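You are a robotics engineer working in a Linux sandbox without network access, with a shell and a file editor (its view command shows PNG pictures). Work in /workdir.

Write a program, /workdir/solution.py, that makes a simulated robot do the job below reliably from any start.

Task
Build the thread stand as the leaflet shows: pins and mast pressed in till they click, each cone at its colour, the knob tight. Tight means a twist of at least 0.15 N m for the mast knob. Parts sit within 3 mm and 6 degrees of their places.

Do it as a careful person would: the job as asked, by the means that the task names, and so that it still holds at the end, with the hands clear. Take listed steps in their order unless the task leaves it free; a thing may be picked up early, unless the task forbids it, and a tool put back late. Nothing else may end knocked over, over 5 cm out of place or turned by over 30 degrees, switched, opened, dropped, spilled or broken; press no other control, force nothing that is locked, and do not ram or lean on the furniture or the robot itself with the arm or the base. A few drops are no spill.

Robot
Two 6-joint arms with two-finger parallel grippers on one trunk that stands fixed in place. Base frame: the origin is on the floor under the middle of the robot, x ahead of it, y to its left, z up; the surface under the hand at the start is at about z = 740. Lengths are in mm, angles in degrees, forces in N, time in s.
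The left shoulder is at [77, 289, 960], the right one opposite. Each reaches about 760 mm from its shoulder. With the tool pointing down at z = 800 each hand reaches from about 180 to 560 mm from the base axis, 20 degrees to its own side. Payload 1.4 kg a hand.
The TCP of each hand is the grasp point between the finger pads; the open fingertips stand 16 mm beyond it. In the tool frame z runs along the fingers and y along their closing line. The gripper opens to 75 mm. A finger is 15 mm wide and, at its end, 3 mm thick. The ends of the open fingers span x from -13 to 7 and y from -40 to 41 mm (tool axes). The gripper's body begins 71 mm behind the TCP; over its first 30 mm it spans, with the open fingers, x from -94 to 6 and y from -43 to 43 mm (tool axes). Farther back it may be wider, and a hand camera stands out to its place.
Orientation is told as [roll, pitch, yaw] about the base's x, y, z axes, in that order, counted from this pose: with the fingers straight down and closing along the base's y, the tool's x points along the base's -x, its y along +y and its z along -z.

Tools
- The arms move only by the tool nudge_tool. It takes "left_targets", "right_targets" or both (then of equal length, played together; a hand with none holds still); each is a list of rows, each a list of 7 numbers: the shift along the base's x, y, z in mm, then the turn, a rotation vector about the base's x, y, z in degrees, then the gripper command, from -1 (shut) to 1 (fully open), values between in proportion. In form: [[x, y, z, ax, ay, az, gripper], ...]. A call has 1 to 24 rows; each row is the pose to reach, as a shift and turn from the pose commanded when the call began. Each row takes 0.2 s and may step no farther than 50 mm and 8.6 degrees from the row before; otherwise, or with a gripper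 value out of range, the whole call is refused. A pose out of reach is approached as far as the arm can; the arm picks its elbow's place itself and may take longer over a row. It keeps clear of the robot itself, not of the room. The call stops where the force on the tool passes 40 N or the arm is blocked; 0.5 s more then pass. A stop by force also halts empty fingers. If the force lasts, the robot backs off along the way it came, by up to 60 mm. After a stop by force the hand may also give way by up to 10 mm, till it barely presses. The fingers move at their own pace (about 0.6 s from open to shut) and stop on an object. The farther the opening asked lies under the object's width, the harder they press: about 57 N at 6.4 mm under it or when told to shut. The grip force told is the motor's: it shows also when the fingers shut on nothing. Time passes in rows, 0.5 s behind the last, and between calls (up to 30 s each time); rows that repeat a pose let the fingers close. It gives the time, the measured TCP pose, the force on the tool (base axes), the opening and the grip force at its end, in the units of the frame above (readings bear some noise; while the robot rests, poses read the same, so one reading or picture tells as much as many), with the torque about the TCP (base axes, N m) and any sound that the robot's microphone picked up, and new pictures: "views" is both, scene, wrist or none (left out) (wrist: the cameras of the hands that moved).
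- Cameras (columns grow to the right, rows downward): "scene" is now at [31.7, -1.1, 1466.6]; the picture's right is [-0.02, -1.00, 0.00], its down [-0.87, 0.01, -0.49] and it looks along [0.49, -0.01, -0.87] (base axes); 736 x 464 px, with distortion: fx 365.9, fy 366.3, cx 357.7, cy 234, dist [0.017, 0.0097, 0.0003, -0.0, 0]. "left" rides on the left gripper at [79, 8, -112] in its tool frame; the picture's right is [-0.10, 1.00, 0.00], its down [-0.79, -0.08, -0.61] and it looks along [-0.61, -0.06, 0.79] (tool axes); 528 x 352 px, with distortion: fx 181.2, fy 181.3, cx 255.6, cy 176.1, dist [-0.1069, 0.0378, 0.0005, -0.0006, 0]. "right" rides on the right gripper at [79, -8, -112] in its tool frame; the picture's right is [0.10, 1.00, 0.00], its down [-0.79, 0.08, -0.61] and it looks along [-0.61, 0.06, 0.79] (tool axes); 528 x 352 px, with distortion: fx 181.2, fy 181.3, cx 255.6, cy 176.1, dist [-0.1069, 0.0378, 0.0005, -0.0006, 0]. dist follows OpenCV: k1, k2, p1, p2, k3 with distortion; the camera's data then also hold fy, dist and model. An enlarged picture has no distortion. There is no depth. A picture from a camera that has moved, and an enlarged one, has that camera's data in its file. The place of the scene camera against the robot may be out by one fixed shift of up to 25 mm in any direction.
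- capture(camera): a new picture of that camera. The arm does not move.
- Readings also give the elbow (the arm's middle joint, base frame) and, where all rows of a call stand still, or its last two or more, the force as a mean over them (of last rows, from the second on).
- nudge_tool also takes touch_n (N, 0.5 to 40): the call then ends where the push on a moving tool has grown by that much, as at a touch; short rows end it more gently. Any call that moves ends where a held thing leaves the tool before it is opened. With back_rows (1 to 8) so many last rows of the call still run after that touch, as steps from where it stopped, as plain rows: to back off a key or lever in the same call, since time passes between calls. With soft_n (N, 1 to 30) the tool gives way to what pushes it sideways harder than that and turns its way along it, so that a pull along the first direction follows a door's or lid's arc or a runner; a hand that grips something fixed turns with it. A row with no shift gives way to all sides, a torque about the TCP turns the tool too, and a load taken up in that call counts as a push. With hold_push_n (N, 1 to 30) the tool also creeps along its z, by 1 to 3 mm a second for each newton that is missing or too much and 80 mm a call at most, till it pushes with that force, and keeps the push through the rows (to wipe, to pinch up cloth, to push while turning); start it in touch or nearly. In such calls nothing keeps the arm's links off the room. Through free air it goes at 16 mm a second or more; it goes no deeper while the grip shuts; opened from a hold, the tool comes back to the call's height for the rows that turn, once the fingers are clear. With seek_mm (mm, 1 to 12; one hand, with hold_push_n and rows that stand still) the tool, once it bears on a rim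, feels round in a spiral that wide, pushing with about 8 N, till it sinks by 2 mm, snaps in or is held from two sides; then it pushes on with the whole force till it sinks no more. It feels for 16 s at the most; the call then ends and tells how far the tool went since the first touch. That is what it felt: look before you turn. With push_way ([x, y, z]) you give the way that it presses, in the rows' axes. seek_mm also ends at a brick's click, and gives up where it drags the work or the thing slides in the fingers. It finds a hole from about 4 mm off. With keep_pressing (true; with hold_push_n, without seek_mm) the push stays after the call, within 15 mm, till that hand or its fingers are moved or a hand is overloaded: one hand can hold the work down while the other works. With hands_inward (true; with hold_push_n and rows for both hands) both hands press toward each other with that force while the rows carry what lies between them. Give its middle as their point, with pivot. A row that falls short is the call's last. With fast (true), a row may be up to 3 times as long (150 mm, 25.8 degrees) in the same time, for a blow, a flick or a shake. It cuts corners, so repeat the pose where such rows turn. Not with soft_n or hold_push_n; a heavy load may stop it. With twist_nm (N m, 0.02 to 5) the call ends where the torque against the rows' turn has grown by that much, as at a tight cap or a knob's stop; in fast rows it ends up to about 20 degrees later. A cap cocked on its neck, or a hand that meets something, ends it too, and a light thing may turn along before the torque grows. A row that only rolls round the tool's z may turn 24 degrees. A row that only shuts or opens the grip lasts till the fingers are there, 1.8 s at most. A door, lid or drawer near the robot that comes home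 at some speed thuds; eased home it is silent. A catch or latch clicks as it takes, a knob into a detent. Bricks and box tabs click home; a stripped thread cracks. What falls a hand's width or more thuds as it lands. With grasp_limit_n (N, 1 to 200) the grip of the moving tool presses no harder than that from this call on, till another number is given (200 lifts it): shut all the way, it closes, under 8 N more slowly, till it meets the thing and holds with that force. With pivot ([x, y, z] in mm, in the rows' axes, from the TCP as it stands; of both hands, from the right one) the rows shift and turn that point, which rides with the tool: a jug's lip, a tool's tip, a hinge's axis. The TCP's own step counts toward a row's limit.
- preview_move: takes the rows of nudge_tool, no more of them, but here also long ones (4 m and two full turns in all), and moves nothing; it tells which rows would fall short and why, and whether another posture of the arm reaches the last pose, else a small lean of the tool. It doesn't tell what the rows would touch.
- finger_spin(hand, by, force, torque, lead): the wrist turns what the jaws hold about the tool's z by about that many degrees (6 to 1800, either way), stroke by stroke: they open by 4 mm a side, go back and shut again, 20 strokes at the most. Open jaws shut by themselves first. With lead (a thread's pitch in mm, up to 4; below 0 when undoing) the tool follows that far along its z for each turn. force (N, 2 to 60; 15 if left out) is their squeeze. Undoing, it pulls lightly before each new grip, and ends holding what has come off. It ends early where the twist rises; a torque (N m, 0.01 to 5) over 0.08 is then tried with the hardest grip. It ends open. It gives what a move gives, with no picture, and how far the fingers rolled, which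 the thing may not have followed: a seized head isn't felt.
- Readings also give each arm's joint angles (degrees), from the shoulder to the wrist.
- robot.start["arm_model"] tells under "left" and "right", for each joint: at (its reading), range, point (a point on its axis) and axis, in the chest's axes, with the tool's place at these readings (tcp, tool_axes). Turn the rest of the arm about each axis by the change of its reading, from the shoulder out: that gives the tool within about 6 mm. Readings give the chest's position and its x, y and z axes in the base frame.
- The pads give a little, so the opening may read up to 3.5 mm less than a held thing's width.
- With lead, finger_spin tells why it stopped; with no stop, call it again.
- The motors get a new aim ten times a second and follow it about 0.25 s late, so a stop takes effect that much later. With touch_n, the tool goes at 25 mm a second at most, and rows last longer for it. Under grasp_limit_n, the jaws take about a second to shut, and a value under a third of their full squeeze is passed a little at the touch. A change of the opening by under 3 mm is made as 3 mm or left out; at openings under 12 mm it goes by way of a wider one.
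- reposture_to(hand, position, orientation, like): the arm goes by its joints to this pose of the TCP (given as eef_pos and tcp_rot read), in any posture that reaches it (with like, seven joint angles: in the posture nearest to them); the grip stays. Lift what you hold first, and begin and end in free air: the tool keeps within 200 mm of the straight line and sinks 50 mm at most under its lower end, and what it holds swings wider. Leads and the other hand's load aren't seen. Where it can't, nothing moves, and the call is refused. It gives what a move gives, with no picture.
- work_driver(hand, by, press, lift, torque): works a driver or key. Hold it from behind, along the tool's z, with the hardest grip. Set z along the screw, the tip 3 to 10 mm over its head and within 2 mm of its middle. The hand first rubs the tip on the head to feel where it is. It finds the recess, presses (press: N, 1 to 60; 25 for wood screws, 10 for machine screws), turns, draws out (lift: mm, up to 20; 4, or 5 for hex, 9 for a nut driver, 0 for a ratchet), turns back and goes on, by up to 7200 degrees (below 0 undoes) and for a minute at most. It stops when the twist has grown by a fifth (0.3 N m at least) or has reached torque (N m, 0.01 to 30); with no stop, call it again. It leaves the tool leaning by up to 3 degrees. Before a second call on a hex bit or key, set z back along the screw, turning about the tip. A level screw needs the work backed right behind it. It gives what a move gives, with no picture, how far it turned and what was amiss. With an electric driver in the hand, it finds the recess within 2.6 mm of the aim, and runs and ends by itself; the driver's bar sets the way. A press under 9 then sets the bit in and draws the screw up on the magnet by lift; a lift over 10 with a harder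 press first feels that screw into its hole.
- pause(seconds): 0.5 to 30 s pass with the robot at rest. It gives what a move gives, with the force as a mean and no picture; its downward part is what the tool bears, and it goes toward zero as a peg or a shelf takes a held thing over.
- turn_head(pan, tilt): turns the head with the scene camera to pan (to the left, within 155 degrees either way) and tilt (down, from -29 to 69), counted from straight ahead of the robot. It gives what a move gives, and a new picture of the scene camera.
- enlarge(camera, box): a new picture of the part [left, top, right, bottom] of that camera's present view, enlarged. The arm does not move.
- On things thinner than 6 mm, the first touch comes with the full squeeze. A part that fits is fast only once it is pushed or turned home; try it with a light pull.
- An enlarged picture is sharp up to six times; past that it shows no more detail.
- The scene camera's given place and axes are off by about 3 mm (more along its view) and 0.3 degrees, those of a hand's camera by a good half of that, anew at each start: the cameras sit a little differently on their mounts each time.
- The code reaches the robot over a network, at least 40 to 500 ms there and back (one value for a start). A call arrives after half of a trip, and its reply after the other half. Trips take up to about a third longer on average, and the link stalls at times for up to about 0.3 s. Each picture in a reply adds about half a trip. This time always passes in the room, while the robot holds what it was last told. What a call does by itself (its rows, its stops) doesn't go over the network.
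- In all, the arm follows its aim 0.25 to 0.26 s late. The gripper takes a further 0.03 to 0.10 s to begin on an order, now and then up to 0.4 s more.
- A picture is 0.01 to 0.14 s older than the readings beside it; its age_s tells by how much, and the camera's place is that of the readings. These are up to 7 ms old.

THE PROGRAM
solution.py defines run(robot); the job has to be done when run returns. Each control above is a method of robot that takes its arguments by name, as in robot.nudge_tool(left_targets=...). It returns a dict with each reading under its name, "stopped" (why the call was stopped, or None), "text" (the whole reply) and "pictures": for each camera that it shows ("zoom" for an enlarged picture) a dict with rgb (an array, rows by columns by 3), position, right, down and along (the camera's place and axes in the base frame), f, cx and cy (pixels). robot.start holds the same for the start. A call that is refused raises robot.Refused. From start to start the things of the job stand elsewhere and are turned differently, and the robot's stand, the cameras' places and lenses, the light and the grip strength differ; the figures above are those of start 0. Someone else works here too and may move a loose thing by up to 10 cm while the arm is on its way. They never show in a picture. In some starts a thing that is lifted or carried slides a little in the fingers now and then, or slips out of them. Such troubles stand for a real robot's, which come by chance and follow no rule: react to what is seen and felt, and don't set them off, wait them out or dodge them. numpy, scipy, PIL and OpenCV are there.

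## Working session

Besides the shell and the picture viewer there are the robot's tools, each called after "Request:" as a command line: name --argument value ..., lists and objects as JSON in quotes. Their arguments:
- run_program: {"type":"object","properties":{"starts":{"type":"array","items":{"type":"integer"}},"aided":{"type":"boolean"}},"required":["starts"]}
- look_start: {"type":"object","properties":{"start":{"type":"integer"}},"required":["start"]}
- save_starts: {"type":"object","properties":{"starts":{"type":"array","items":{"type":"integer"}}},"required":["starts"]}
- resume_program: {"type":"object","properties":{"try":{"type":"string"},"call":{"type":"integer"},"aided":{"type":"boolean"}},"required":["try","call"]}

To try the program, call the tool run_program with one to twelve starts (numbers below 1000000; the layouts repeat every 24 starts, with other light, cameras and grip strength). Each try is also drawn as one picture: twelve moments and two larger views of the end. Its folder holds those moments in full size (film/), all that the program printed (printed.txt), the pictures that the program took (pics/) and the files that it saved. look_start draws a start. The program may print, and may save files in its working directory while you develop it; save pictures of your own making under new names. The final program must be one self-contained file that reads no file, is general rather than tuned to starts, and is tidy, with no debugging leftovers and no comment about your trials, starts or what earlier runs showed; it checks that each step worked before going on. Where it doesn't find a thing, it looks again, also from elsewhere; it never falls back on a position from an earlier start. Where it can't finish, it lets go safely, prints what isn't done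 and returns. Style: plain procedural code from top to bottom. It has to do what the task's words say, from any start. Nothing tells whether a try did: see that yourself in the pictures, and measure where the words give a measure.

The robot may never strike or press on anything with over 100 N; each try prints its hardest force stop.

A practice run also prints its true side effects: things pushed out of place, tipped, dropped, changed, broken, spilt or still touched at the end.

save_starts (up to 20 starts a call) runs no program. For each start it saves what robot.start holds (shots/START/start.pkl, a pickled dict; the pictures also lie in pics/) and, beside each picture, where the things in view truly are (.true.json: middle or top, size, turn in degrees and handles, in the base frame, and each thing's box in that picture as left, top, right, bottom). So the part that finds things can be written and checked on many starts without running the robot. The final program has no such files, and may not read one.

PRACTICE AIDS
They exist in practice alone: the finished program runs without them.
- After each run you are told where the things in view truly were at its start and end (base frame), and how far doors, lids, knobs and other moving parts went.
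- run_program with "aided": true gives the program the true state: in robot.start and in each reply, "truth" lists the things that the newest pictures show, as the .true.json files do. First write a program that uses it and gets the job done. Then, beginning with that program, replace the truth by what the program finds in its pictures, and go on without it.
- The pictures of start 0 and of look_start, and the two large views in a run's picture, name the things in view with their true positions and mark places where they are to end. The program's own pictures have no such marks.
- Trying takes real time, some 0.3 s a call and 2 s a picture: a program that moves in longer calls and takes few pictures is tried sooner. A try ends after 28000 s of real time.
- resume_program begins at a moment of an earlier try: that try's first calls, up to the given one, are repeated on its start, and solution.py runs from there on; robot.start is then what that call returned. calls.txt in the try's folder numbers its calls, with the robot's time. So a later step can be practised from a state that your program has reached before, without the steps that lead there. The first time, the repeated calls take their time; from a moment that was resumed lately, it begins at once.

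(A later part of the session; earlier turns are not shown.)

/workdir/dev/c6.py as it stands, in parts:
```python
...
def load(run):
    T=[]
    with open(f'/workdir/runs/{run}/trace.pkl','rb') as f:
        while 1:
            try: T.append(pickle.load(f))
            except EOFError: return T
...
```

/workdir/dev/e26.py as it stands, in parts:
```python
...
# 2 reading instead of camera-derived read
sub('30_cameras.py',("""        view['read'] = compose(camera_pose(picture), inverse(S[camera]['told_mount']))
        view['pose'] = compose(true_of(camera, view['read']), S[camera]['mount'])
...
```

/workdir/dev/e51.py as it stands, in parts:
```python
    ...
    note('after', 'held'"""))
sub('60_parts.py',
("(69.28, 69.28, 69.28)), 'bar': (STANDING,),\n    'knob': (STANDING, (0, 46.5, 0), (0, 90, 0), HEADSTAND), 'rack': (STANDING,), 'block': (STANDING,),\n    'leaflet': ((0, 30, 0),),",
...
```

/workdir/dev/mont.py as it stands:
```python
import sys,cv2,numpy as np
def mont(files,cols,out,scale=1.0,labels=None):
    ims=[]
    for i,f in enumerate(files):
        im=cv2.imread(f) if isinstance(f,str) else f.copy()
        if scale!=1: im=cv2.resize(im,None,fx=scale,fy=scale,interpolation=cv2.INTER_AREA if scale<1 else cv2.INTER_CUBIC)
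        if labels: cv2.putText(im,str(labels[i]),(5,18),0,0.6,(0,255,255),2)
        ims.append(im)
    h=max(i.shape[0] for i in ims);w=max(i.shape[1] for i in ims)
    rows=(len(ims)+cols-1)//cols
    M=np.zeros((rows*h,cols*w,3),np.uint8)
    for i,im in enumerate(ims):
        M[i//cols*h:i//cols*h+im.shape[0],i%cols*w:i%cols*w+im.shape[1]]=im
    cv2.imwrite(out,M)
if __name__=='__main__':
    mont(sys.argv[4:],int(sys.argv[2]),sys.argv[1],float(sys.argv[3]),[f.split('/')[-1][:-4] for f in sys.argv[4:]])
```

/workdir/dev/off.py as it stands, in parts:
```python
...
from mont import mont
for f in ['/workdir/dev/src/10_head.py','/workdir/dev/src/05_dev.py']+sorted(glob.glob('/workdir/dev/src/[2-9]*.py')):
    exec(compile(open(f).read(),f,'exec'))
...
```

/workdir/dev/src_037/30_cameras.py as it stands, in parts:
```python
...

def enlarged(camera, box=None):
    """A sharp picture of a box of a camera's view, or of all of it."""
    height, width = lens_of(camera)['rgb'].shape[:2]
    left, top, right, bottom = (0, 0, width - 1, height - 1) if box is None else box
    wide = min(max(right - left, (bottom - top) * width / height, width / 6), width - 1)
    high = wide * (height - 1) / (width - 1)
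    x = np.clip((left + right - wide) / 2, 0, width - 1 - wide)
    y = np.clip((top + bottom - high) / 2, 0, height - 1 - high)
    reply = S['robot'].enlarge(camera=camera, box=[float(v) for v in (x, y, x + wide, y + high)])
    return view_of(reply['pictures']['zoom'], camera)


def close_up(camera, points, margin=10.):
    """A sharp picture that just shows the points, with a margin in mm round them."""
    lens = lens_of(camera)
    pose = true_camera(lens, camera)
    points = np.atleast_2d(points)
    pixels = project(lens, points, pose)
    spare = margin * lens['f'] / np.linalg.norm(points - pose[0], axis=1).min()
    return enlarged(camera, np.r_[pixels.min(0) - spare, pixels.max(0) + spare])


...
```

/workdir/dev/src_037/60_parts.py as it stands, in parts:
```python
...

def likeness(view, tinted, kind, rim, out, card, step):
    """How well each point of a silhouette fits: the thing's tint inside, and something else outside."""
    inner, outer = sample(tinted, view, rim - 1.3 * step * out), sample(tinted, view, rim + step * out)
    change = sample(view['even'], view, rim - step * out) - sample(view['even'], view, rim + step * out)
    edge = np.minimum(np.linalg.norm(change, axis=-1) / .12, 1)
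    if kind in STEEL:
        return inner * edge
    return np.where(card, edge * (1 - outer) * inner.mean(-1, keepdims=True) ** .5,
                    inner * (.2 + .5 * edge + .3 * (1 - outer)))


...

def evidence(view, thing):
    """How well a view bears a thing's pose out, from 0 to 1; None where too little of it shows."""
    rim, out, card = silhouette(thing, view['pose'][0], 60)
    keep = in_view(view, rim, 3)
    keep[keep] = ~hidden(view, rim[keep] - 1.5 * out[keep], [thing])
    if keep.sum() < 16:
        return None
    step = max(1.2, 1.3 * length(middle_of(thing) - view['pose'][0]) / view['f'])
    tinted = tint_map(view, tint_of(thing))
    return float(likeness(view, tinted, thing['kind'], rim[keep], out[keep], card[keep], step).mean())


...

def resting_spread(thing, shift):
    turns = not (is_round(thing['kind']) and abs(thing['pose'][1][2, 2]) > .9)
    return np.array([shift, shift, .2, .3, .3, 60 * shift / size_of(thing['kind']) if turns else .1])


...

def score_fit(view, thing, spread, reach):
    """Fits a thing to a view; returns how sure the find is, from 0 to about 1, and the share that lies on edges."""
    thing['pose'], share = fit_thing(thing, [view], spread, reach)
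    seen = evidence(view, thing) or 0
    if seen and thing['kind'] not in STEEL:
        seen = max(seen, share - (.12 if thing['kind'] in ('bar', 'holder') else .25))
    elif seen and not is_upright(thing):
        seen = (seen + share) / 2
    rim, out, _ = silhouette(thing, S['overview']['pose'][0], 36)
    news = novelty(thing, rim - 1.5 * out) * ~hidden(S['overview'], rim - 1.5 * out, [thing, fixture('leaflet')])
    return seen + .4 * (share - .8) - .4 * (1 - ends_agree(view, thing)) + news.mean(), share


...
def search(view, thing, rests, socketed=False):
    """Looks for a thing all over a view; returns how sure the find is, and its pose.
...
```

View /tmp/o179.png

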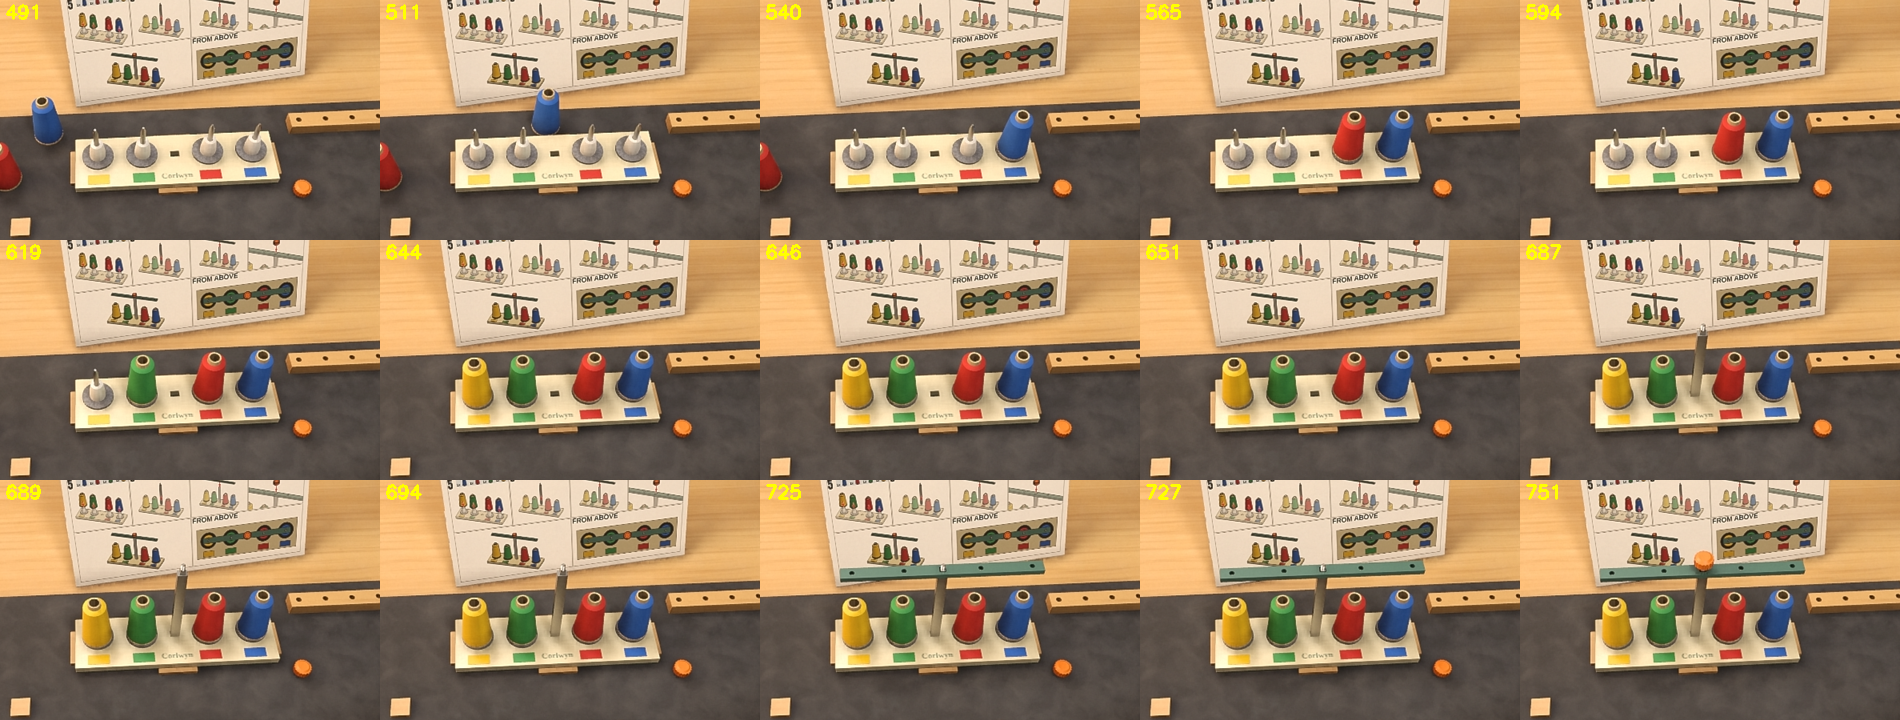

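```bash
cd /workdir/runs && python3 - <<'E'
import glob,json,cv2,numpy as np,sys
sys.path.insert(0,'/workdir/dev')
from mont import mont
fs=[f for f in sorted(glob.glob('/workdir/runs/037_start179/pics/*_zoom.png')) if int(f.split('/')[-1][:3])>753]
ims=[];labs=[]
for f in fs:
    im=cv2.imread(f); h=cv2.cvtColor(im,cv2.COLOR_BGR2HSV)
    if im.shape[0]==352: ims.append(im[0:150,150:380]); labs.append(f.split('/')[-1][:3])
mont(ims,7,'/tmp/o179.png',1.0,labs)
E
sed -n '700,880p' 037_start179/calls.txt | awk '{printf "%s:%d%s ", $1,$2,substr($4,1,1)}' | cut -c1-1500; ls 031_start122 032_start122 | head -20
```

```text
700:986e 701:987e 702:993n 703:993e 704:998n 705:1000n 706:1000e 707:1001n 708:1002n 709:1002e 710:1004n 711:1006n 712:1011n 713:1012n 714:1017n 715:1019n 716:1019e 717:1020n 718:1022n 719:1023n 720:1025n 721:1030n 722:1032n 723:1037n 724:1038n 725:1038e 726:1040n 727:1041n 728:1043n 729:1048n 730:1050n 731:1055n 732:1056n 733:1056e 734:1058n 735:1059n 736:1061n 737:1066n 738:1067n 739:1073n 740:1074n 741:1074e 742:1075n 743:1077n 744:1078n 745:1079n 746:1080n 747:1082n 748:1089n 749:1091n 750:1096n 751:1098n 752:1098e 753:1099n 754:1100n 755:1101n 756:1103n 757:1104n 758:1106n 759:1111n 760:1112n 761:1118n 762:1119n 763:1119e 764:1120n 765:1122n 766:1124n 767:1129n 768:1131n 769:1136n 770:1137n 771:1137e 772:1138n 773:1140n 774:1141n 775:1142n 776:1144n 777:1149n 778:1151n 779:1156n 780:1158n 781:1158e 782:1159n 783:1161n 784:1163n 785:1168n 786:1169n 787:1175n 788:1176n 789:1176e 790:1177n 791:1179n 792:1181n 793:1186n 794:1187n 795:1193n 796:1194n 797:1194e 798:1195n 799:1196n 800:1198n 801:1199n 802:1201n 803:1206n 804:1208n 805:1213n 806:1215n 807:1215e 808:1216n 809:1217n 810:1219n 811:1220n 812:1222n 813:1227n 814:1228n 815:1234n 816:1235n 817:1235e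 818:1236n 819:1238n 820:1240n 821:1245n 822:1246n 823:1252n 824:1253n 825:1253e 826:1254n 827:1256n 828:1258n 829:1263n 830:1264n 831:1270n 832:1271n 833:1271e 834:1272n 835:1273n 836:1275n 837:1276n 838:1277n 839:1279n 840:1285n 841:1286n 842:1291n 843:1292n 844:1292e 845:1294n 846:1295n 847:1296n 848:1298n 849:1303n 850:1
031_start122:
calls.txt
film
film.png
pics
printed.txt
solution.py

032_start122:
a0_right.jpg
a0_scene.jpg
a1_right.jpg
a1_scene.jpg
a2_right.jpg
a2_scene.jpg
a3_right.jpg
a3_scene.jpg
a4_right.jpg
a4_scene.jpg
a5_right.jpgTraceback (most recent call last):
  File "<stdin>", line 9, in <module>
  File "/workdir/dev/mont.py", line 9, in mont
    h=max(i.shape[0] for i in ims);w=max(i.shape[1] for i in ims)
ValueError: max() iterable argument is empty
```

View /tmp/o179.png

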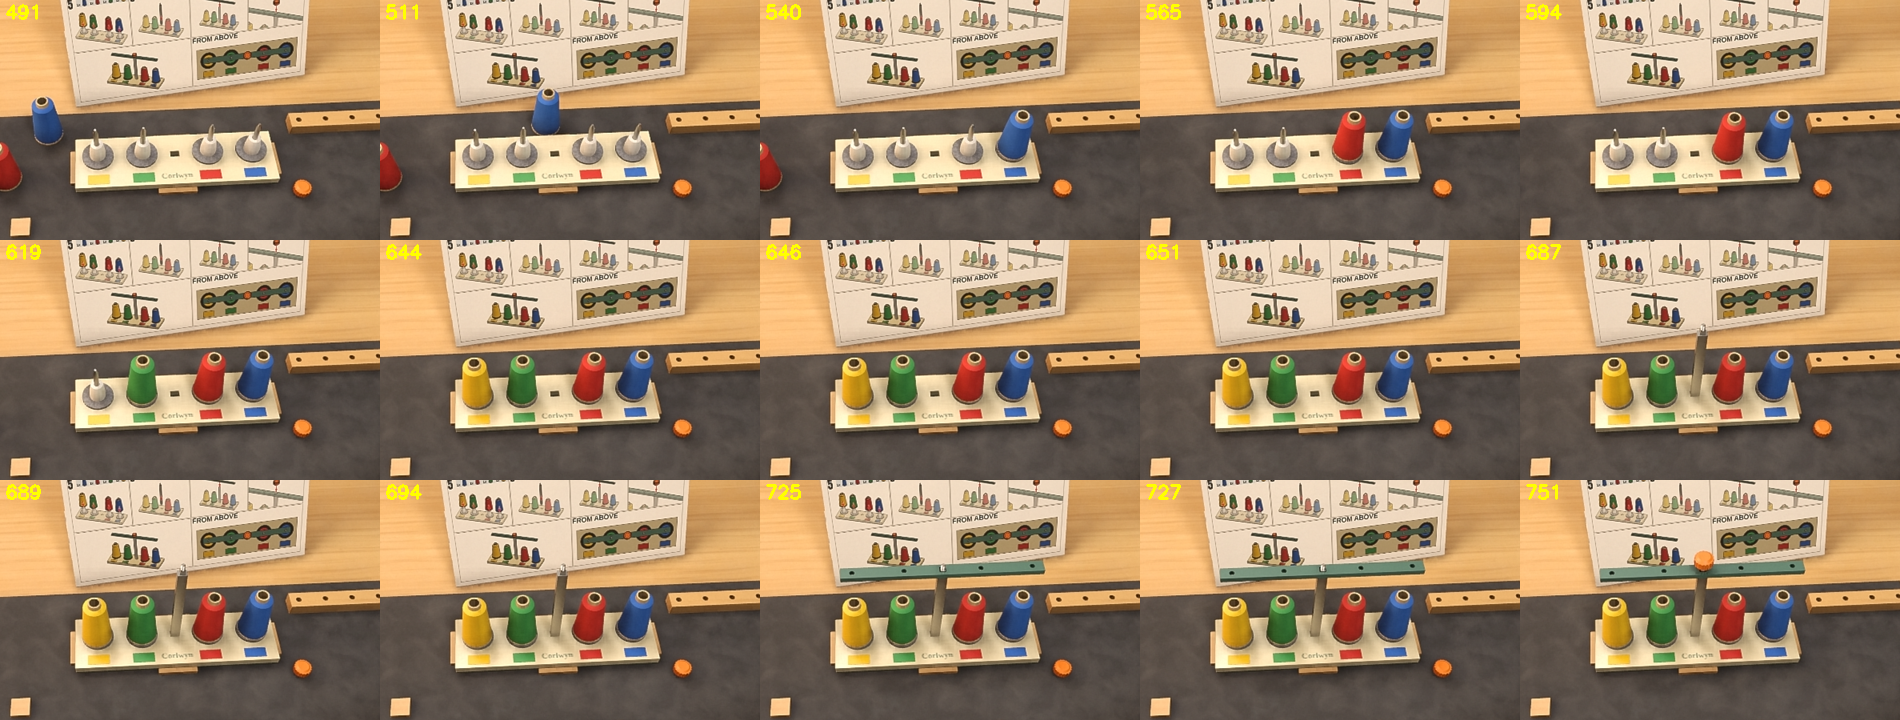

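```bash
cd /workdir/runs && python3 - <<'E'
import glob,json,cv2,numpy as np,sys
sys.path.insert(0,'/workdir/dev')
from mont import mont
fs=[f for f in sorted(glob.glob('/workdir/runs/037_start179/pics/*_zoom.png')) if int(f.split('/')[-1][:3])>753]
ims=[];labs=[]
for f in fs:
    im=cv2.imread(f); c=json.load(open(f[:-4]+'.json'))
    if c['position'][2]<1400: ims.append(im[0:130,170:380]); labs.append(f.split('/')[-1][:3])
mont(ims,7,'/tmp/p179.png',1.0,labs)
E
ls 032_start122 | tr '\n' ' '; cat 032_start122/printed.txt | cut -c1-200 | head -20; cat 031_start122/printed.txt; ls 037_start179/film
```

```text
a0_right.jpg a0_scene.jpg a1_right.jpg a1_scene.jpg a2_right.jpg a2_scene.jpg a3_right.jpg a3_scene.jpg a4_right.jpg a4_scene.jpg a5_right.jpg a5_scene.jpg a6_right.jpg a6_scene.jpg b0_right.jpg b0_scene.jpg b1_right.jpg b1_scene.jpg b2_right.jpg b2_scene.jpg b3_right.jpg b3_scene.jpg b4_right.jpg b4_scene.jpg b5_right.jpg b5_scene.jpg b6_right.jpg b6_scene.jpg b7_right.jpg b7_scene.jpg b8_right.jpg b8_scene.jpg calls.txt film film.png pics printed.txt solution.py start [535.3, 10.5, 953.5] F [-2.6, -2.0, 5.5] T [-0.07, -0.05, -0.05] w 24.2 g 16.5 None
up0 [535.0, 10.9, 954.0] F [-1.7, -1.7, 3.5] T [-0.02, -0.11, -0.01] w 24.2 g 16.6 None
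up1 [534.9, 10.7, 954.6] F [-4.8, -1.3, -2.2] T [0.05, -0.1, 0.02] w 24.2 g 16.4 None
up2 [534.9, 10.5, 955.0] F [-3.9, -1.6, -4.3] T [0.01, -0.12, 0.03] w 24.2 g 16.2 None
up3 [535.0, 9.9, 955.6] F [-4.6, -1.4, -5.7] T [0.04, -0.12, 0.0] w 24.2 g 16.3 None
up4 [535.3, 9.3, 956.4] F [0.2, 1.7, -6.5] T [-0.02, -0.08, 0.02] w 24.2 g 16.5 None
up5 [534.9, 8.8, 956.8] F [-1.7, -0.9, -8.1] T [0.03, -0.09, 0.01] w 24.2 g 15.6 None
back [535.8, 9.6, 953.6] F [-0.1, -1.0, 9.1] T [-0.11, -0.03, -0.04] w 24.2 g 16.3 None
weak [535.8, 10.5, 952.1] F [-1.2, -1.3, 1.9] T [-0.04, -0.11, 0.0] w 24.4 g 3.5 None
up0 [535.2, 11.2, 952.7] F [-3.6, -2.3, -2.6] T [0.04, -0.05, 0.01] w 24.4 g 3.1 None
up1 [535.4, 10.8, 953.2] F [-4.3, -1.8, -4.9] T [0.01, -0.04, 0.03] w 24.4 g 3.5 None
up2 [534.9, 10.6, 954.5] F [-4.4, -2.1, -4.8] T [0.03, -0.05, 0.0] w 24.4 g 3.9 None
up3 [535.9, 9.2, 956.7] F [3.6, 1.1, 0.6] T [-0.1, -0.01, -0.04] w 24.4 g 3.1 None
up4 [535.4, 8.6, 958.1] F [-2.6, -0.5, -4.6] T [0.02, -0.04, 0.06] w 24.4 g 3.5 None
up5 [535.1, 8.3, 959.9] F [-4.2, -1.7, -6.1] T [0.04, -0.02, 0.01] w 24.4 g 3.2 None
up6 [535.0, 8.1, 963.6] F [-1.9, -1.0, -2.4] T [-0.01, -0.06, 0.03] w 24.2 g 2.4 None
up7 [534.8, 7.6, 966.5] F [-4.5, -2.4, -4.1] T [-0.02, -0.03, 0.01] w 24.2 g 2.2 None
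Stopped: the right hand does not get to its place. Not done: knob, last check.
00_0s.png
01_44s.png
02_104s.png
03_147s.png
04_205s.png
05_300s.png
06_465s.png
07_644s.png
08_803s.png
09_940s.png
10_1163s.png
11_1341s.png
```

View /tmp/p179.png

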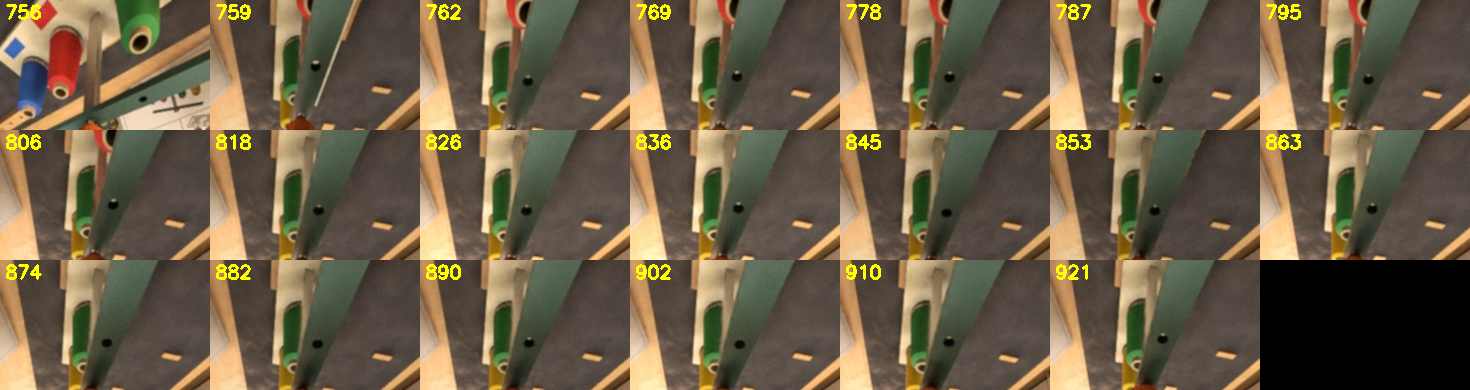

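```bash
cd /workdir/runs && python3 - <<'E'
import glob,re,numpy as np
for r in ['033_start124','033_start128','033_start125','033_start137','035_start169','026_start66']:
    L=open(f'/workdir/runs/{r}/log.txt').read().split('\n')
    i=max(k for k,l in enumerate(L) if 'DONE knob' in l)
    print('==',r); n=0
    for l in L[i:]:
        m=re.search(r'(shut|stroke \S+) \w+ at \[.*?\] miss \[(.*?)\] F \[(.*?)\]',l)
        if m and n<6:
            n+=1; print('  ',m[1],m[2].split()[:3],m[3],end=' |' if m[1]=='shut' else '\n')
        if 'locate' in l and n<1: print('     ',l[l.index(']')+2:][:120])
E
cat 034_start169/printed.txt; f(){ for n in "${@:2}"; do echo 037_start$1/pics/${n}_zoom.png; done; }; python3 - <<'E'
import cv2,sys
sys.path.insert(0,'/workdir/dev')
from mont import mont
L=[('037_start172',803),('037_start172',806),('037_start172',814),('037_start176',766),('037_start176',769),('037_start176',776)]
mont([cv2.imread(f'/workdir/runs/{r}/pics/{n}_zoom.png')[90:210,200:330] for r,n in L],6,'/tmp/k.png',2.4,[n for r,n in L])
E
```

```text
== 033_start124
      locate right  [-0.7 -0.6 -0.3 -0.2  0.1  0.1] 0.88 101
      locate right  [ 0.  -0.1  0.4 -0.1  0.  -0.1] 0.92 135
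      locate right  [-0.5  0.   0.1 -0.2  0.1  0. ] 0.89 154
   shut ['0.4', '2.', '3.9'] 2.4, 0.5, 3.7 |   stroke 5.2 ['1.3', '1.', '4.1'] -0.5, -1.2, -0.2
   shut ['0.6', '0.9', '-0.9'] -2.5, -1.0, 0.1 |   stroke 4.9 ['1.3', '1.5', '-0.8'] -2.9, -2.5, -0.4
   shut ['0.5', '0.5', '3.1'] 3.3, 1.1, 3.5 |   stroke 4.7 ['0.9', '1.4', '2.9'] -3.6, -3.2, -0.5
== 033_start128
      locate right  [-0.3  0.2 -0.3  0.  -0.   0.1] 0.91 117
      locate right  [-0.3 -0.2  0.5 -0.2 -0.  -0.1] 0.98 121
      locate right  [-0.5  0.4  0.  -0.1  0.1  0. ] 0.99 128
   shut ['1.', '-0.', '0.7'] -1.5, 0.4, -0.4 |   stroke 5.2 ['0.6', '1.2', '1.'] -2.1, -3.6, 0.4
   shut ['0.5', '-0.1', '0.7'] 0.3, 0.9, 0.7 |   stroke 4.8 ['-0.1', '1.', '0.9'] -2.3, -3.1, -0.5
   shut ['0.4', '0.', '1.5'] 3.5, 0.0, 1.8 |   stroke 4.5 ['-0.3', '1.', '1.2'] -3.2, -1.8, -0.2
== 033_start125
      locate left  [-0.7  0.1  0.3  0.1  0.1 -0. ] 0.92 128
      locate left  [-0.5 -0.2 -0.1  0.1  0.  -0.2] 0.88 117
      locate left  [-0.5  1.1  0.1  0.1 -0.1  0.1] 0.85 105
   shut ['-0.5', '0.5', '-4.2'] 3.2, -2.6, 2.7 |   stroke 5.2 ['0.2', '1.9', '-4.8'] -0.7, -0.3, 0.3
   shut ['-0.2', '0.1', '0.3'] 2.8, -3.3, 1.4 |   stroke 5.0 ['0.2', '2.4', '-1.4'] -3.8, 1.0, 0.1
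   shut ['-0.9', '0.', '1.9'] 2.4, -2.2, 2.2 |   stroke 4.8 ['0.', '2.2', '0.7'] -2.6, 2.5, 0.5
== 033_start137
      locate right  [-0.8 -1.4 -0.2 -0.1 -0.1  0. ] 0.95 128
      locate right  [-0.7 -0.5  0.6 -0.1 -0.1 -0.2] 0.89 112
      locate right  [-0.  -0.1  0.2 -0.  -0.  -0. ] 0.9 129
   shut ['0.5', '-0.', '0.6'] -0.6, 0.7, 0.0 |   stroke 5.1 ['0.3', '2.1', '2.3'] -3.0, -3.6, -1.0
   shut ['0.3', '0.1', '0.2'] 4.1, 1.4, 2.3 |   stroke 4.8 ['0.2', '1.', '0.2'] -1.6, -3.8, -0.2
   shut ['0.1', '0.5', '1.6'] 0.5, -1.5, -0.9 |   stroke 4.4 ['0.2', '0.9', '1.8'] -1.7, -3.8, -0.7
== 035_start169
      locate right  [-1.1 -0.1 -0.5  0.3 -0.   0.1] 0.89 207
      locate right  [ 0.2 -0.4  0.1 -0.1 -0.6 -0.2] 0.94 177
      locate right  [ 0.1  0.1 -0.1 -0.1 -0.2 -0. ] 0.94 160
   shut ['2.', '0.8', '1.4'] -3.9, -1.1, 0.3 |   stroke 5.1 ['1.5', '0.3', '0.9'] -2.1, -1.6, -0.4
   shut ['-1.', '0.2', '2.'] -3.4, 0.9, -0.1 |   stroke 4.7 ['-1.', '-0.4', '1.5'] -2.8, -0.7, 0.2
   shut ['-0.6', '0.7', '-0.'] 2.0, -0.5, 1.4 |   stroke 4.2 ['-0.9', '-0.4', '0.1'] -2.5, -0.2, 1.4
== 026_start66
      locate right  [-0.3 -0.7 -0.2 -0.1  0.1  0.1] 0.94 130
      locate right  [-0.5 -0.4  0.5 -0.2 -0.  -0.1] 0.91 118
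      locate right  [-0.3  0.  -0.1 -0.1  0.1  0. ] 0.89 119
   shut ['0.1', '0.8', '2.'] -2.8, -0.5, -0.6 |   stroke 5.1 ['0.2', '1.7', '2.6'] -3.9, -3.3, -2.6
   shut ['0.3', '-0.5', '2.2'] 4.5, 2.2, 0.2 |   stroke 4.8 ['0.1', '0.8', '2.'] -3.0, -4.1, 0.1
   shut ['0.1', '0.3', '1.2'] -0.3, -0.9, 0.1 |   stroke 4.4 ['0.5', '0.3', '1.4'] -4.2, -3.2, 0.6
Trying again: the holder lies badly in the fingers.
Trying again: the left hand was stopped on its way: stopped in row 10 (left hand): the held thing left the tool; the commanded pose is now the measured one.
Trying again: the knob is not between the fingers.
Stopped: a knob is out of reach. Not done: knob, last check.
```

View /tmp/k.png

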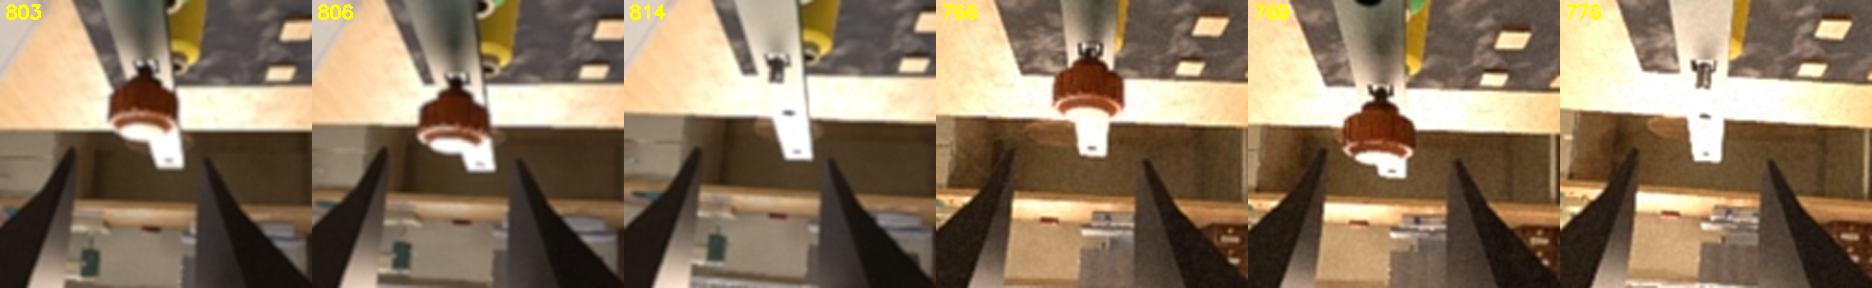

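```bash
cd /workdir/dev && grep -n "^def " src/30_cameras.py src/60_parts.py src/50_base.py | cut -c1-130 | tr '\n' ';' ; echo; python3 - <<'E'
import re
def show(f,names):
    s=open('/workdir/dev/src/'+f).read()
    for n in names:
        m=re.search(r'^def '+n+r'\(.*?(?=^\S|\Z)',s.replace('\ndef '+n,'\ndef '+n),re.S|re.M)
        m=re.search(r'^def '+n+r'\(.*?\n\n\n',s+'\n\n\n',re.S|re.M)
        if m: print('\n'.join(l for l in m[0].split('\n') if '#DEV' not in l and l.strip()))
show('30_cameras.py',['enlarged','close_up','balance','view_of'])
show('60_parts.py',['score_fit','evidence','likeness','colour_map','resting_spread','refit','tint_of'])
E
grep -n "^SURE\|^FAIR\|SURE, \|'orange'" src/*.py | head; cat off.py | head -30
```

```text
src/30_cameras.py:7:def camera_pose(picture):;src/30_cameras.py:13:def project(view, points, pose=None):;src/30_cameras.py:25:def in_view(view, points, border=4):;src/30_cameras.py:33:def true_camera(picture, camera):;src/30_cameras.py:40:def view_of(picture, camera):;src/30_cameras.py:47:def lens_of(camera):;src/30_cameras.py:51:def enlarged(camera, box=None):;src/30_cameras.py:63:def close_up(camera, points, margin=10.):;src/30_cameras.py:76:def line_edge(start, end, outward, spacing, step=(0, 0, 0)):;src/30_cameras.py:83:def box_edges(x0, x1, y0, y1, z, spacing, step=(0, 0, 0)):;src/30_cameras.py:90:def ring_edge(centre, radius, count, step=(0, 0, 0)):;src/30_cameras.py:96:def placed(edges, pose):;src/30_cameras.py:101:def edge_normals(view, edges, pose=None):;src/30_cameras.py:109:def find_edges(view, edges, reach, pose=None):;src/30_cameras.py:127:def fit_edges(scenes, prior, reaches, start=None):;src/60_parts.py:34:def tint_of(thing):;src/60_parts.py:40:def on_mat(points, margin=0.):;src/60_parts.py:45:def ground(points, width=0.):;src/60_parts.py:52:def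 fixture(kind):;src/60_parts.py:56:def resting_pose(kind, axes, spot):;src/60_parts.py:62:def is_upright(thing):;src/60_parts.py:66:def sample(image, view, points):;src/60_parts.py:72:def balance(view):;src/60_parts.py:81:def tint_map(view, tint):;src/60_parts.py:90:def silhouette(thing, eye, count):;src/60_parts.py:108:def likeness(view, tinted, kind, rim, out, card, step):;src/60_parts.py:119:def ends_agree(view, thing):;src/60_parts.py:139:def evidence(view, thing):;src/60_parts.py:151:def fit_thing(thing, views, spread, reach, frame=None, plays=()):;src/60_parts.py:181:def contrasts(view, points, across):;src/60_parts.py:189:def edge_scores(view, thing, slides):;src/60_parts.py:196:def foot_score(view, thing):;src/60_parts.py:210:def refit(thing, views, plays, starts, slides, spread, frame=None):;src/60_parts.py:246:def resting_spread(thing, shift):;src/60_parts.py:251:def uncovered(view, things):;src/60_parts.py:260:def resting_axes(kind, rest):;src/60_parts.py:272:def sockets(kind):;src/60_parts.py:281:def is_propped(thing, spots):;src/60_parts.py:289:def can_be_at(thing, spots):;src/60_parts.py:298:def candidates(view, thing, rests, socketed=False):;src/60_parts.py:344:def perches(view, thing):;src/60_parts.py:353:def tumbles(view, thing):;src/60_parts.py:369:def novelty(thing, points):;src/60_parts.py:377:def score_fit(view, thing, spread, reach):;src/60_parts.py:390:def fit_ends(view, thing):;src/60_parts.py:414:def search(view, thing, rests, socketed=False):;src/50_base.py:8:def base_edges(colours=None):;src/50_base.py:18:def on_base(x=0., y=0., z=0.):;src/50_base.py:22:def plan_view(view, height, x_range, y_range, scale):;src/50_base.py:29:def spot_base(view):;src/50_base.py:47:def fit_base(views, spread, reaches, colours=None):;src/50_base.py:66:def colour_at(view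, point):;src/50_base.py:71:def read_labels(view):;src/50_base.py:78:def find_base():;src/50_base.py:97:def find_mount(hand, views):;src/50_base.py:112:def rough_turn(view, edges, limit):;src/50_base.py:131:def marks_in(view):;src/50_base.py:141:def fit_camera(view, pose, prior):;src/50_base.py:156:def locate(hand, loaded=False):;src/50_base.py:187:def head_view(points, margin):;
def enlarged(camera, box=None):
    """A sharp picture of a box of a camera's view, or of all of it."""
    height, width = lens_of(camera)['rgb'].shape[:2]
    left, top, right, bottom = (0, 0, width - 1, height - 1) if box is None else box
    wide = min(max(right - left, (bottom - top) * width / height, width / 6), width - 1)
    high = wide * (height - 1) / (width - 1)
    x = np.clip((left + right - wide) / 2, 0, width - 1 - wide)
    y = np.clip((top + bottom - high) / 2, 0, height - 1 - high)
    reply = S['robot'].enlarge(camera=camera, box=[float(v) for v in (x, y, x + wide, y + high)])
    return view_of(reply['pictures']['zoom'], camera)
def close_up(camera, points, margin=10.):
    """A sharp picture that just shows the points, with a margin in mm round them."""
    lens = lens_of(camera)
    pose = true_camera(lens, camera)
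    points = np.atleast_2d(points)
    pixels = project(lens, points, pose)
    spare = margin * lens['f'] / np.linalg.norm(points - pose[0], axis=1).min()
    return enlarged(camera, np.r_[pixels.min(0) - spare, pixels.max(0) + spare])
def view_of(picture, camera):
    view = dict(picture, camera=camera, pose=true_camera(picture, camera), cx=picture['cx'] - .5, cy=picture['cy'] - .5,
                image=cv2.GaussianBlur(picture['rgb'].astype(np.float32) / 255, (0, 0), .6))
    view['blocked'] = hand_mask(view)
    return view
def score_fit(view, thing, spread, reach):
    """Fits a thing to a view; returns how sure the find is, from 0 to about 1, and the share that lies on edges."""
    thing['pose'], share = fit_thing(thing, [view], spread, reach)
    seen = evidence(view, thing) or 0
    if seen and thing['kind'] not in STEEL:
        seen = max(seen, share - (.12 if thing['kind'] in ('bar', 'holder') else .25))
    elif seen and not is_upright(thing):
        seen = (seen + share) / 2
    rim, out, _ = silhouette(thing, S['overview']['pose'][0], 36)
    news = novelty(thing, rim - 1.5 * out) * ~hidden(S['overview'], rim - 1.5 * out, [thing, fixture('leaflet')])
    return seen + .4 * (share - .8) - .4 * (1 - ends_agree(view, thing)) + news.mean(), share
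def evidence(view, thing):
    """How well a view bears a thing's pose out, from 0 to 1; None where too little of it shows."""
    rim, out, card = silhouette(thing, view['pose'][0], 60)
    keep = in_view(view, rim, 3)
    keep[keep] = ~hidden(view, rim[keep] - 1.5 * out[keep], [thing])
    if keep.sum() < 16:
        return None
    step = max(1.2, 1.3 * length(middle_of(thing) - view['pose'][0]) / view['f'])
    tinted = tint_map(view, tint_of(thing))
    return float(likeness(view, tinted, thing['kind'], rim[keep], out[keep], card[keep], step).mean())
def likeness(view, tinted, kind, rim, out, card, step):
    """How well each point of a silhouette fits: the thing's tint inside, and something else outside."""
    inner, outer = sample(tinted, view, rim - 1.3 * step * out), sample(tinted, view, rim + step * out)
    change = sample(view['even'], view, rim - step * out) - sample(view['even'], view, rim + step * out)
    edge = np.minimum(np.linalg.norm(change, axis=-1) / .12, 1)
    if kind in STEEL:
        return inner * edge
    return np.where(card, edge * (1 - outer) * inner.mean(-1, keepdims=True) ** .5,
                    inner * (.2 + .5 * edge + .3 * (1 - outer)))
def resting_spread(thing, shift):
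    turns = not (is_round(thing['kind']) and abs(thing['pose'][1][2, 2]) > .9)
    return np.array([shift, shift, .2, .3, .3, 60 * shift / size_of(thing['kind']) if turns else .1])
def refit(thing, views, plays, starts, slides, spread, frame=None):
    """Fits a thing that may be well off its pose, from the best of some starts with all of the slides.
    Takes the fit on as its pose if enough of its outline lies on edges of the first view; returns that share.
    A pin or mast in a hand, whose frame is then given, has to show its foot, as its long sides fit anywhere.
    """
    before, hull = thing['pose'], hull_of(thing)
    def drawback(poses):
        moved = hull_points(thing['kind'])[::3] @ poses[1].T + poses[0][..., None, :] - hull[::3]
        moved = np.linalg.norm(moved, axis=-1).mean(-1)
        return .1 * np.tanh(moved / 5) + .003 * moved
    def credit(pose):
        return foot_score(views[0], dict(thing, pose=pose)) if frame and thing['kind'] in STEEL else 1.
    trials = []
    for start in starts:
        trial = dict(thing, pose=start)
        scores = sum(weight * edge_scores(view, trial, slides) for view, weight in zip(views, (.75, .25)))
        scores = scores * credit(start) - drawback(shifted(start, slides))
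        for _ in slides[:3]:
            best = slides[scores.argmax()]
            trials.append((scores.max(), shifted(start, best)))
            scores[np.linalg.norm(slides - best, axis=1) < 3.5] = -1
    fits = []
    for thing['pose'] in [before] + [pose for _, pose in sorted(trials, key=lambda entry: -entry[0])[:5]]:
        fits.append(fit_thing(thing, views, spread, 2.5, frame, plays))
    thing['pose'] = max(fits, key=lambda fit: fit[1] * credit(fit[0]) - drawback(fit[0]))[0]
    share = fit_thing(thing, views[:1], (.4, .4, .4, .2, .2, .2), 0, None, plays[:1])[1] * credit(thing['pose'])
    if share < FAIR:
        thing['pose'] = before
    return share
def tint_of(thing):
    """Steel that lies may mirror a lamp."""
    lying = thing['kind'] in STEEL and thing['pose'] is not None and not is_upright(thing)
    return 'mirror' if lying else thing.get('colour', thing['kind'])
src/60_parts.py:30:FAIR = .42  # the least share of a thing's outline that lies on edges where it truly is
src/60_parts.py:31:SURE = .68  # the least score of a sure find
"""offline harness: from off import *"""
import sys,glob,pickle,os
sys.path.insert(0,'/workdir/dev')
from mont import mont
for f in ['/workdir/dev/src/10_head.py','/workdir/dev/src/05_dev.py']+sorted(glob.glob('/workdir/dev/src/[2-9]*.py')):
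    exec(compile(open(f).read(),f,'exec'))
def log(*a): print(*a)
class Fake:
    def __init__(s,start): s.start=start
def load_start(n):
    st=pickle.load(open(f'/workdir/shots/{n%24}/start.pkl','rb'))
    S.clear(); S.update(robot=Fake(st),reading=st,fixed=[],parts=[],head_error=np.zeros(6)); start_arms(); return st
def survey(n):
    load_start(n); d=pickle.load(open(f'/workdir/runs/006_start{n}/survey.pkl','rb'))
    b=[t for t in d['truth'] if t['name']=='thread guide bar'][0]['centre']; S['true_base']=(np.array([b[0]+170,b[1]-10,769.]),EYE3)
    S['head']=d['scene']; vs=[view_of(p,'scene') for p in d['tiles']+d['close']]
    whole=view_of(d['scene'],'scene')
    S['base']=spot_base(whole); fit_base([whole],(10,10,3,15,.1,.1),(7,5,4,3,2,2))
    for v in vs: v['pose']=displaced(camera_pose(v),S['head_error'])
    S['labels']=('yellow','green','red','blue')
    sh=fit_base(vs[:8],(5,5,1,8,.25,.25),(8,6,4,3,2,1.5),S['labels'])
    for v in vs+[whole]: v['pose']=displaced(camera_pose(v),S['head_error'])
    S['marks']=placed(base_edges(S['labels']),S['base'])
    S['fixed']=[dict(kind='mat',pose=on_base(-70,0,TABLE-DECK)),dict(kind='cleats',pose=on_base(-9.5,0,MAT-DECK)),dict(kind='base',pose=on_base(-9.5,0,MAT-DECK))]
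    return d,vs,whole
def from_truth(p): return compose(compose(S['base'],inverse(S['true_base'])),(np.array(p,float),EYE3))
def draw(view,*sets,box=None,k=1):
    im=np.ascontiguousarray(view['rgb'][:,:,::-1]); o=np.zeros(2)
    if box is not None:
        px=project(view,box); o=np.maximum(px.min(0)-12,0).astype(int); e=(px.max(0)+12).astype(int); im=im[o[1]:e[1],o[0]:e[0]]
```

```bash
cd /workdir/dev && sed -n 78,96p src/50_base.py | grep -v '#DEV'; sed -n 33,50p src/30_cameras.py; sed -n 2,30p src/60_parts.py | cut -c1-150; sed -n 72,89p src/60_parts.py; ls ../runs/037_start178/pics | grep png | head -12 | tr '\n' ' '; cat ../runs/037_start178/pics/*scene.json | head -c 600
```

```text
def find_base():
    for pan, tilt in ((-3, 57), (-3, 48), (15, 57), (-20, 57)):
        S['head'] = S['robot'].turn_head(pan=pan, tilt=tilt)['pictures']['scene']
        S['head_error'] = np.zeros(6)
        view = enlarged('scene')
        S['base'] = spot_base(view)
        if S['base'] is None:
            continue
        fit_base([view], (10, 10, 3, 15, .1, .1), (7, 5, 4, 3, 2, 2))
        near = close_up('scene', [on_base(x, y)[0] for x in (-60, 40) for y in (-160, 160)], 15)
        S['labels'] = read_labels(near)
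        if fit_base([near, view], (5, 5, 1, 8, .25, .25), (6, 4, 3, 2, 1.5), S['labels']) > .6:
            S['marks'] = placed(base_edges(S['labels']), S['base'])
            S['fixed'] += [dict(kind='mat', pose=on_base(-70, 0, TABLE - DECK))]
            S['fixed'] += [dict(kind=kind, pose=on_base(-9.5, 0, MAT - DECK)) for kind in ('cleats', 'base')]
            return
    raise Trouble('the base is not to be seen')


def true_camera(picture, camera):
    """A camera's true pose, as far as that is known."""
    if camera == 'scene':
        return displaced(camera_pose(picture), S['head_error'])
    return compose(tool(camera), S[camera]['mount'])


def view_of(picture, camera):
    view = dict(picture, camera=camera, pose=true_camera(picture, camera), cx=picture['cx'] - .5, cy=picture['cy'] - .5,
                image=cv2.GaussianBlur(picture['rgb'].astype(np.float32) / 255, (0, 0), .6))
    view['blocked'] = hand_mask(view)
    return view


def lens_of(camera):
    return S['head'] if camera == 'scene' else S[camera]['lens']


# ---------------------------------------------------------------- finding the parts

# Hue, saturation and brightness, each from .. to, where the mat counts as a grey of .25.
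TINTS = {
    'yellow': ((38, 62, .68, 1, .15, 9), (42, 62, .45, 1, .15, 9), (56, 80, .33, 1, .7, 9)),
    'green': ((90, 150, .24, 1, .1, 9),), 'red': ((-18, 13, .4, 1, .12, 9),), 'blue': ((200, 240, .24, 1, .12, 9),),
    'knob': ((12, 33, .66, 1, .22, 9), (8, 24, .8, 1, .1, 9), (12, 38, .66, 1, .6, 9),
             (12, 33, .6, 1, .6, 9), (12, 29, .5, 1, .4, 9)),
    'bar': ((138, 195, .11, .5, .1, 9),), 'disc': ((-40, 320, 0, .17, .37, .72),),
    'holder': ((-40, 320, 0, .27, .31, 9),), 'pin': ((-40, 320, 0, .62, .08, .75),),
    'mast': ((-40, 320, 0, .62, .08, .75),), 'rack': ((26, 46, .3, .75, .16, 9),),
    'block': ((26, 46, .3, .75, .16, 9),), 'leaflet': ((-40, 320, 0, .22, .42, 9),),
    'mirror': ((-40, 320, 0, .62, .08, 9),),
}

# The ways in which a thing can rest, as turns from upright.
STANDING, HEADSTAND = (0, 0, 0), (180, 0, 0)
RESTS = {
    'pin': (STANDING, (0, 90, 0)), 'disc': (STANDING,), 'holder': (STANDING, (0, 98.2, 0), HEADSTAND),
    'cone': (STANDING, (0, 95.3, 0)), 'mast': (STANDING, (0, 90, 0), (69.28, 69.28, 69.28)),
    'bar': (STANDING, (0, 90, 0)), 'knob': (STANDING, (0, 46.5, 0), (0, 90, 0), HEADSTAND),
    'rack': (STANDING,), 'block': (STANDING,), 'leaflet': ((0, 30, 0),),
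}
STEEL = ('pin', 'mast')
FIXTURES = ('leaflet', 'rack', 'block')
PROPS = (('disc', 'pedestal', 0), ('bar', 'trestle', -90), ('bar', 'trestle', 90))  # what lies under a part, and where
PEDESTAL, SOCKET = 8., 12.
PIN_TOP = DECK - SOCKET + height_of('pin')
FAIR = .42  # the least share of a thing's outline that lies on edges where it truly is
def balance(view):
    """Takes the mat's colour as this camera's grey."""
    spots = np.array([on_base(x, y, MAT - DECK)[0] for x in range(-230, 100, 15) for y in range(-360, 361, 15)])
    spots = spots[in_view(view, spots)]
    spots = spots[~hidden(view, spots)]
    if len(spots) > 60:
        S['grey'][view['camera']] = np.median(sample(view['image'], view, spots), 0)


def tint_map(view, tint):
    if 'hsv' not in view:
        view['even'] = (view['image'] * .25 / S['grey'][view['camera']]).astype(np.float32)
        view['hsv'] = cv2.cvtColor(view['even'], cv2.COLOR_RGB2HSV)
        view['hsv'][..., 0] = (view['hsv'][..., 0] + 40) % 360 - 40
    masks = [cv2.inRange(view['hsv'], np.float32(limits[::2]), np.float32(limits[1::2])) for limits in TINTS[tint]]
    return (np.max(masks, 0) > 0).astype(np.float32)


000_left.png 000_right.png 000_scene.png 006_scene.png 007_zoom.png 008_zoom.png 009_zoom.png 010_zoom.png 013_left.png 014_zoom.png 015_zoom.png 017_left.png {"position": [20.9, 26.1, 1461.8], "right": [0.3637, -0.9315, 0.0], "down": [-0.8417, -0.3287, -0.4283], "along": [0.399, 0.1558, -0.9036], "f": 353.2, "cx": 357.7, "cy": 234.0, "fy": 353.6, "dist": [0.017, 0.0097, 0.0003, -0.0, 0], "model": "radial", "age_s": 0.021}{"position": [37.4, -4.3, 1472.2], "right": [-0.0506, -0.9987, 0.0], "down": [-0.8376, 0.0425, -0.5446], "along": [0.5439, -0.0276, -0.8387], "f": 353.2, "cx": 357.7, "cy": 234.0, "fy": 353.6, "dist":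 [0.017, 0.0097, 0.0003, -0.0, 0], "model": "radial", "age_s": 0.051}
```

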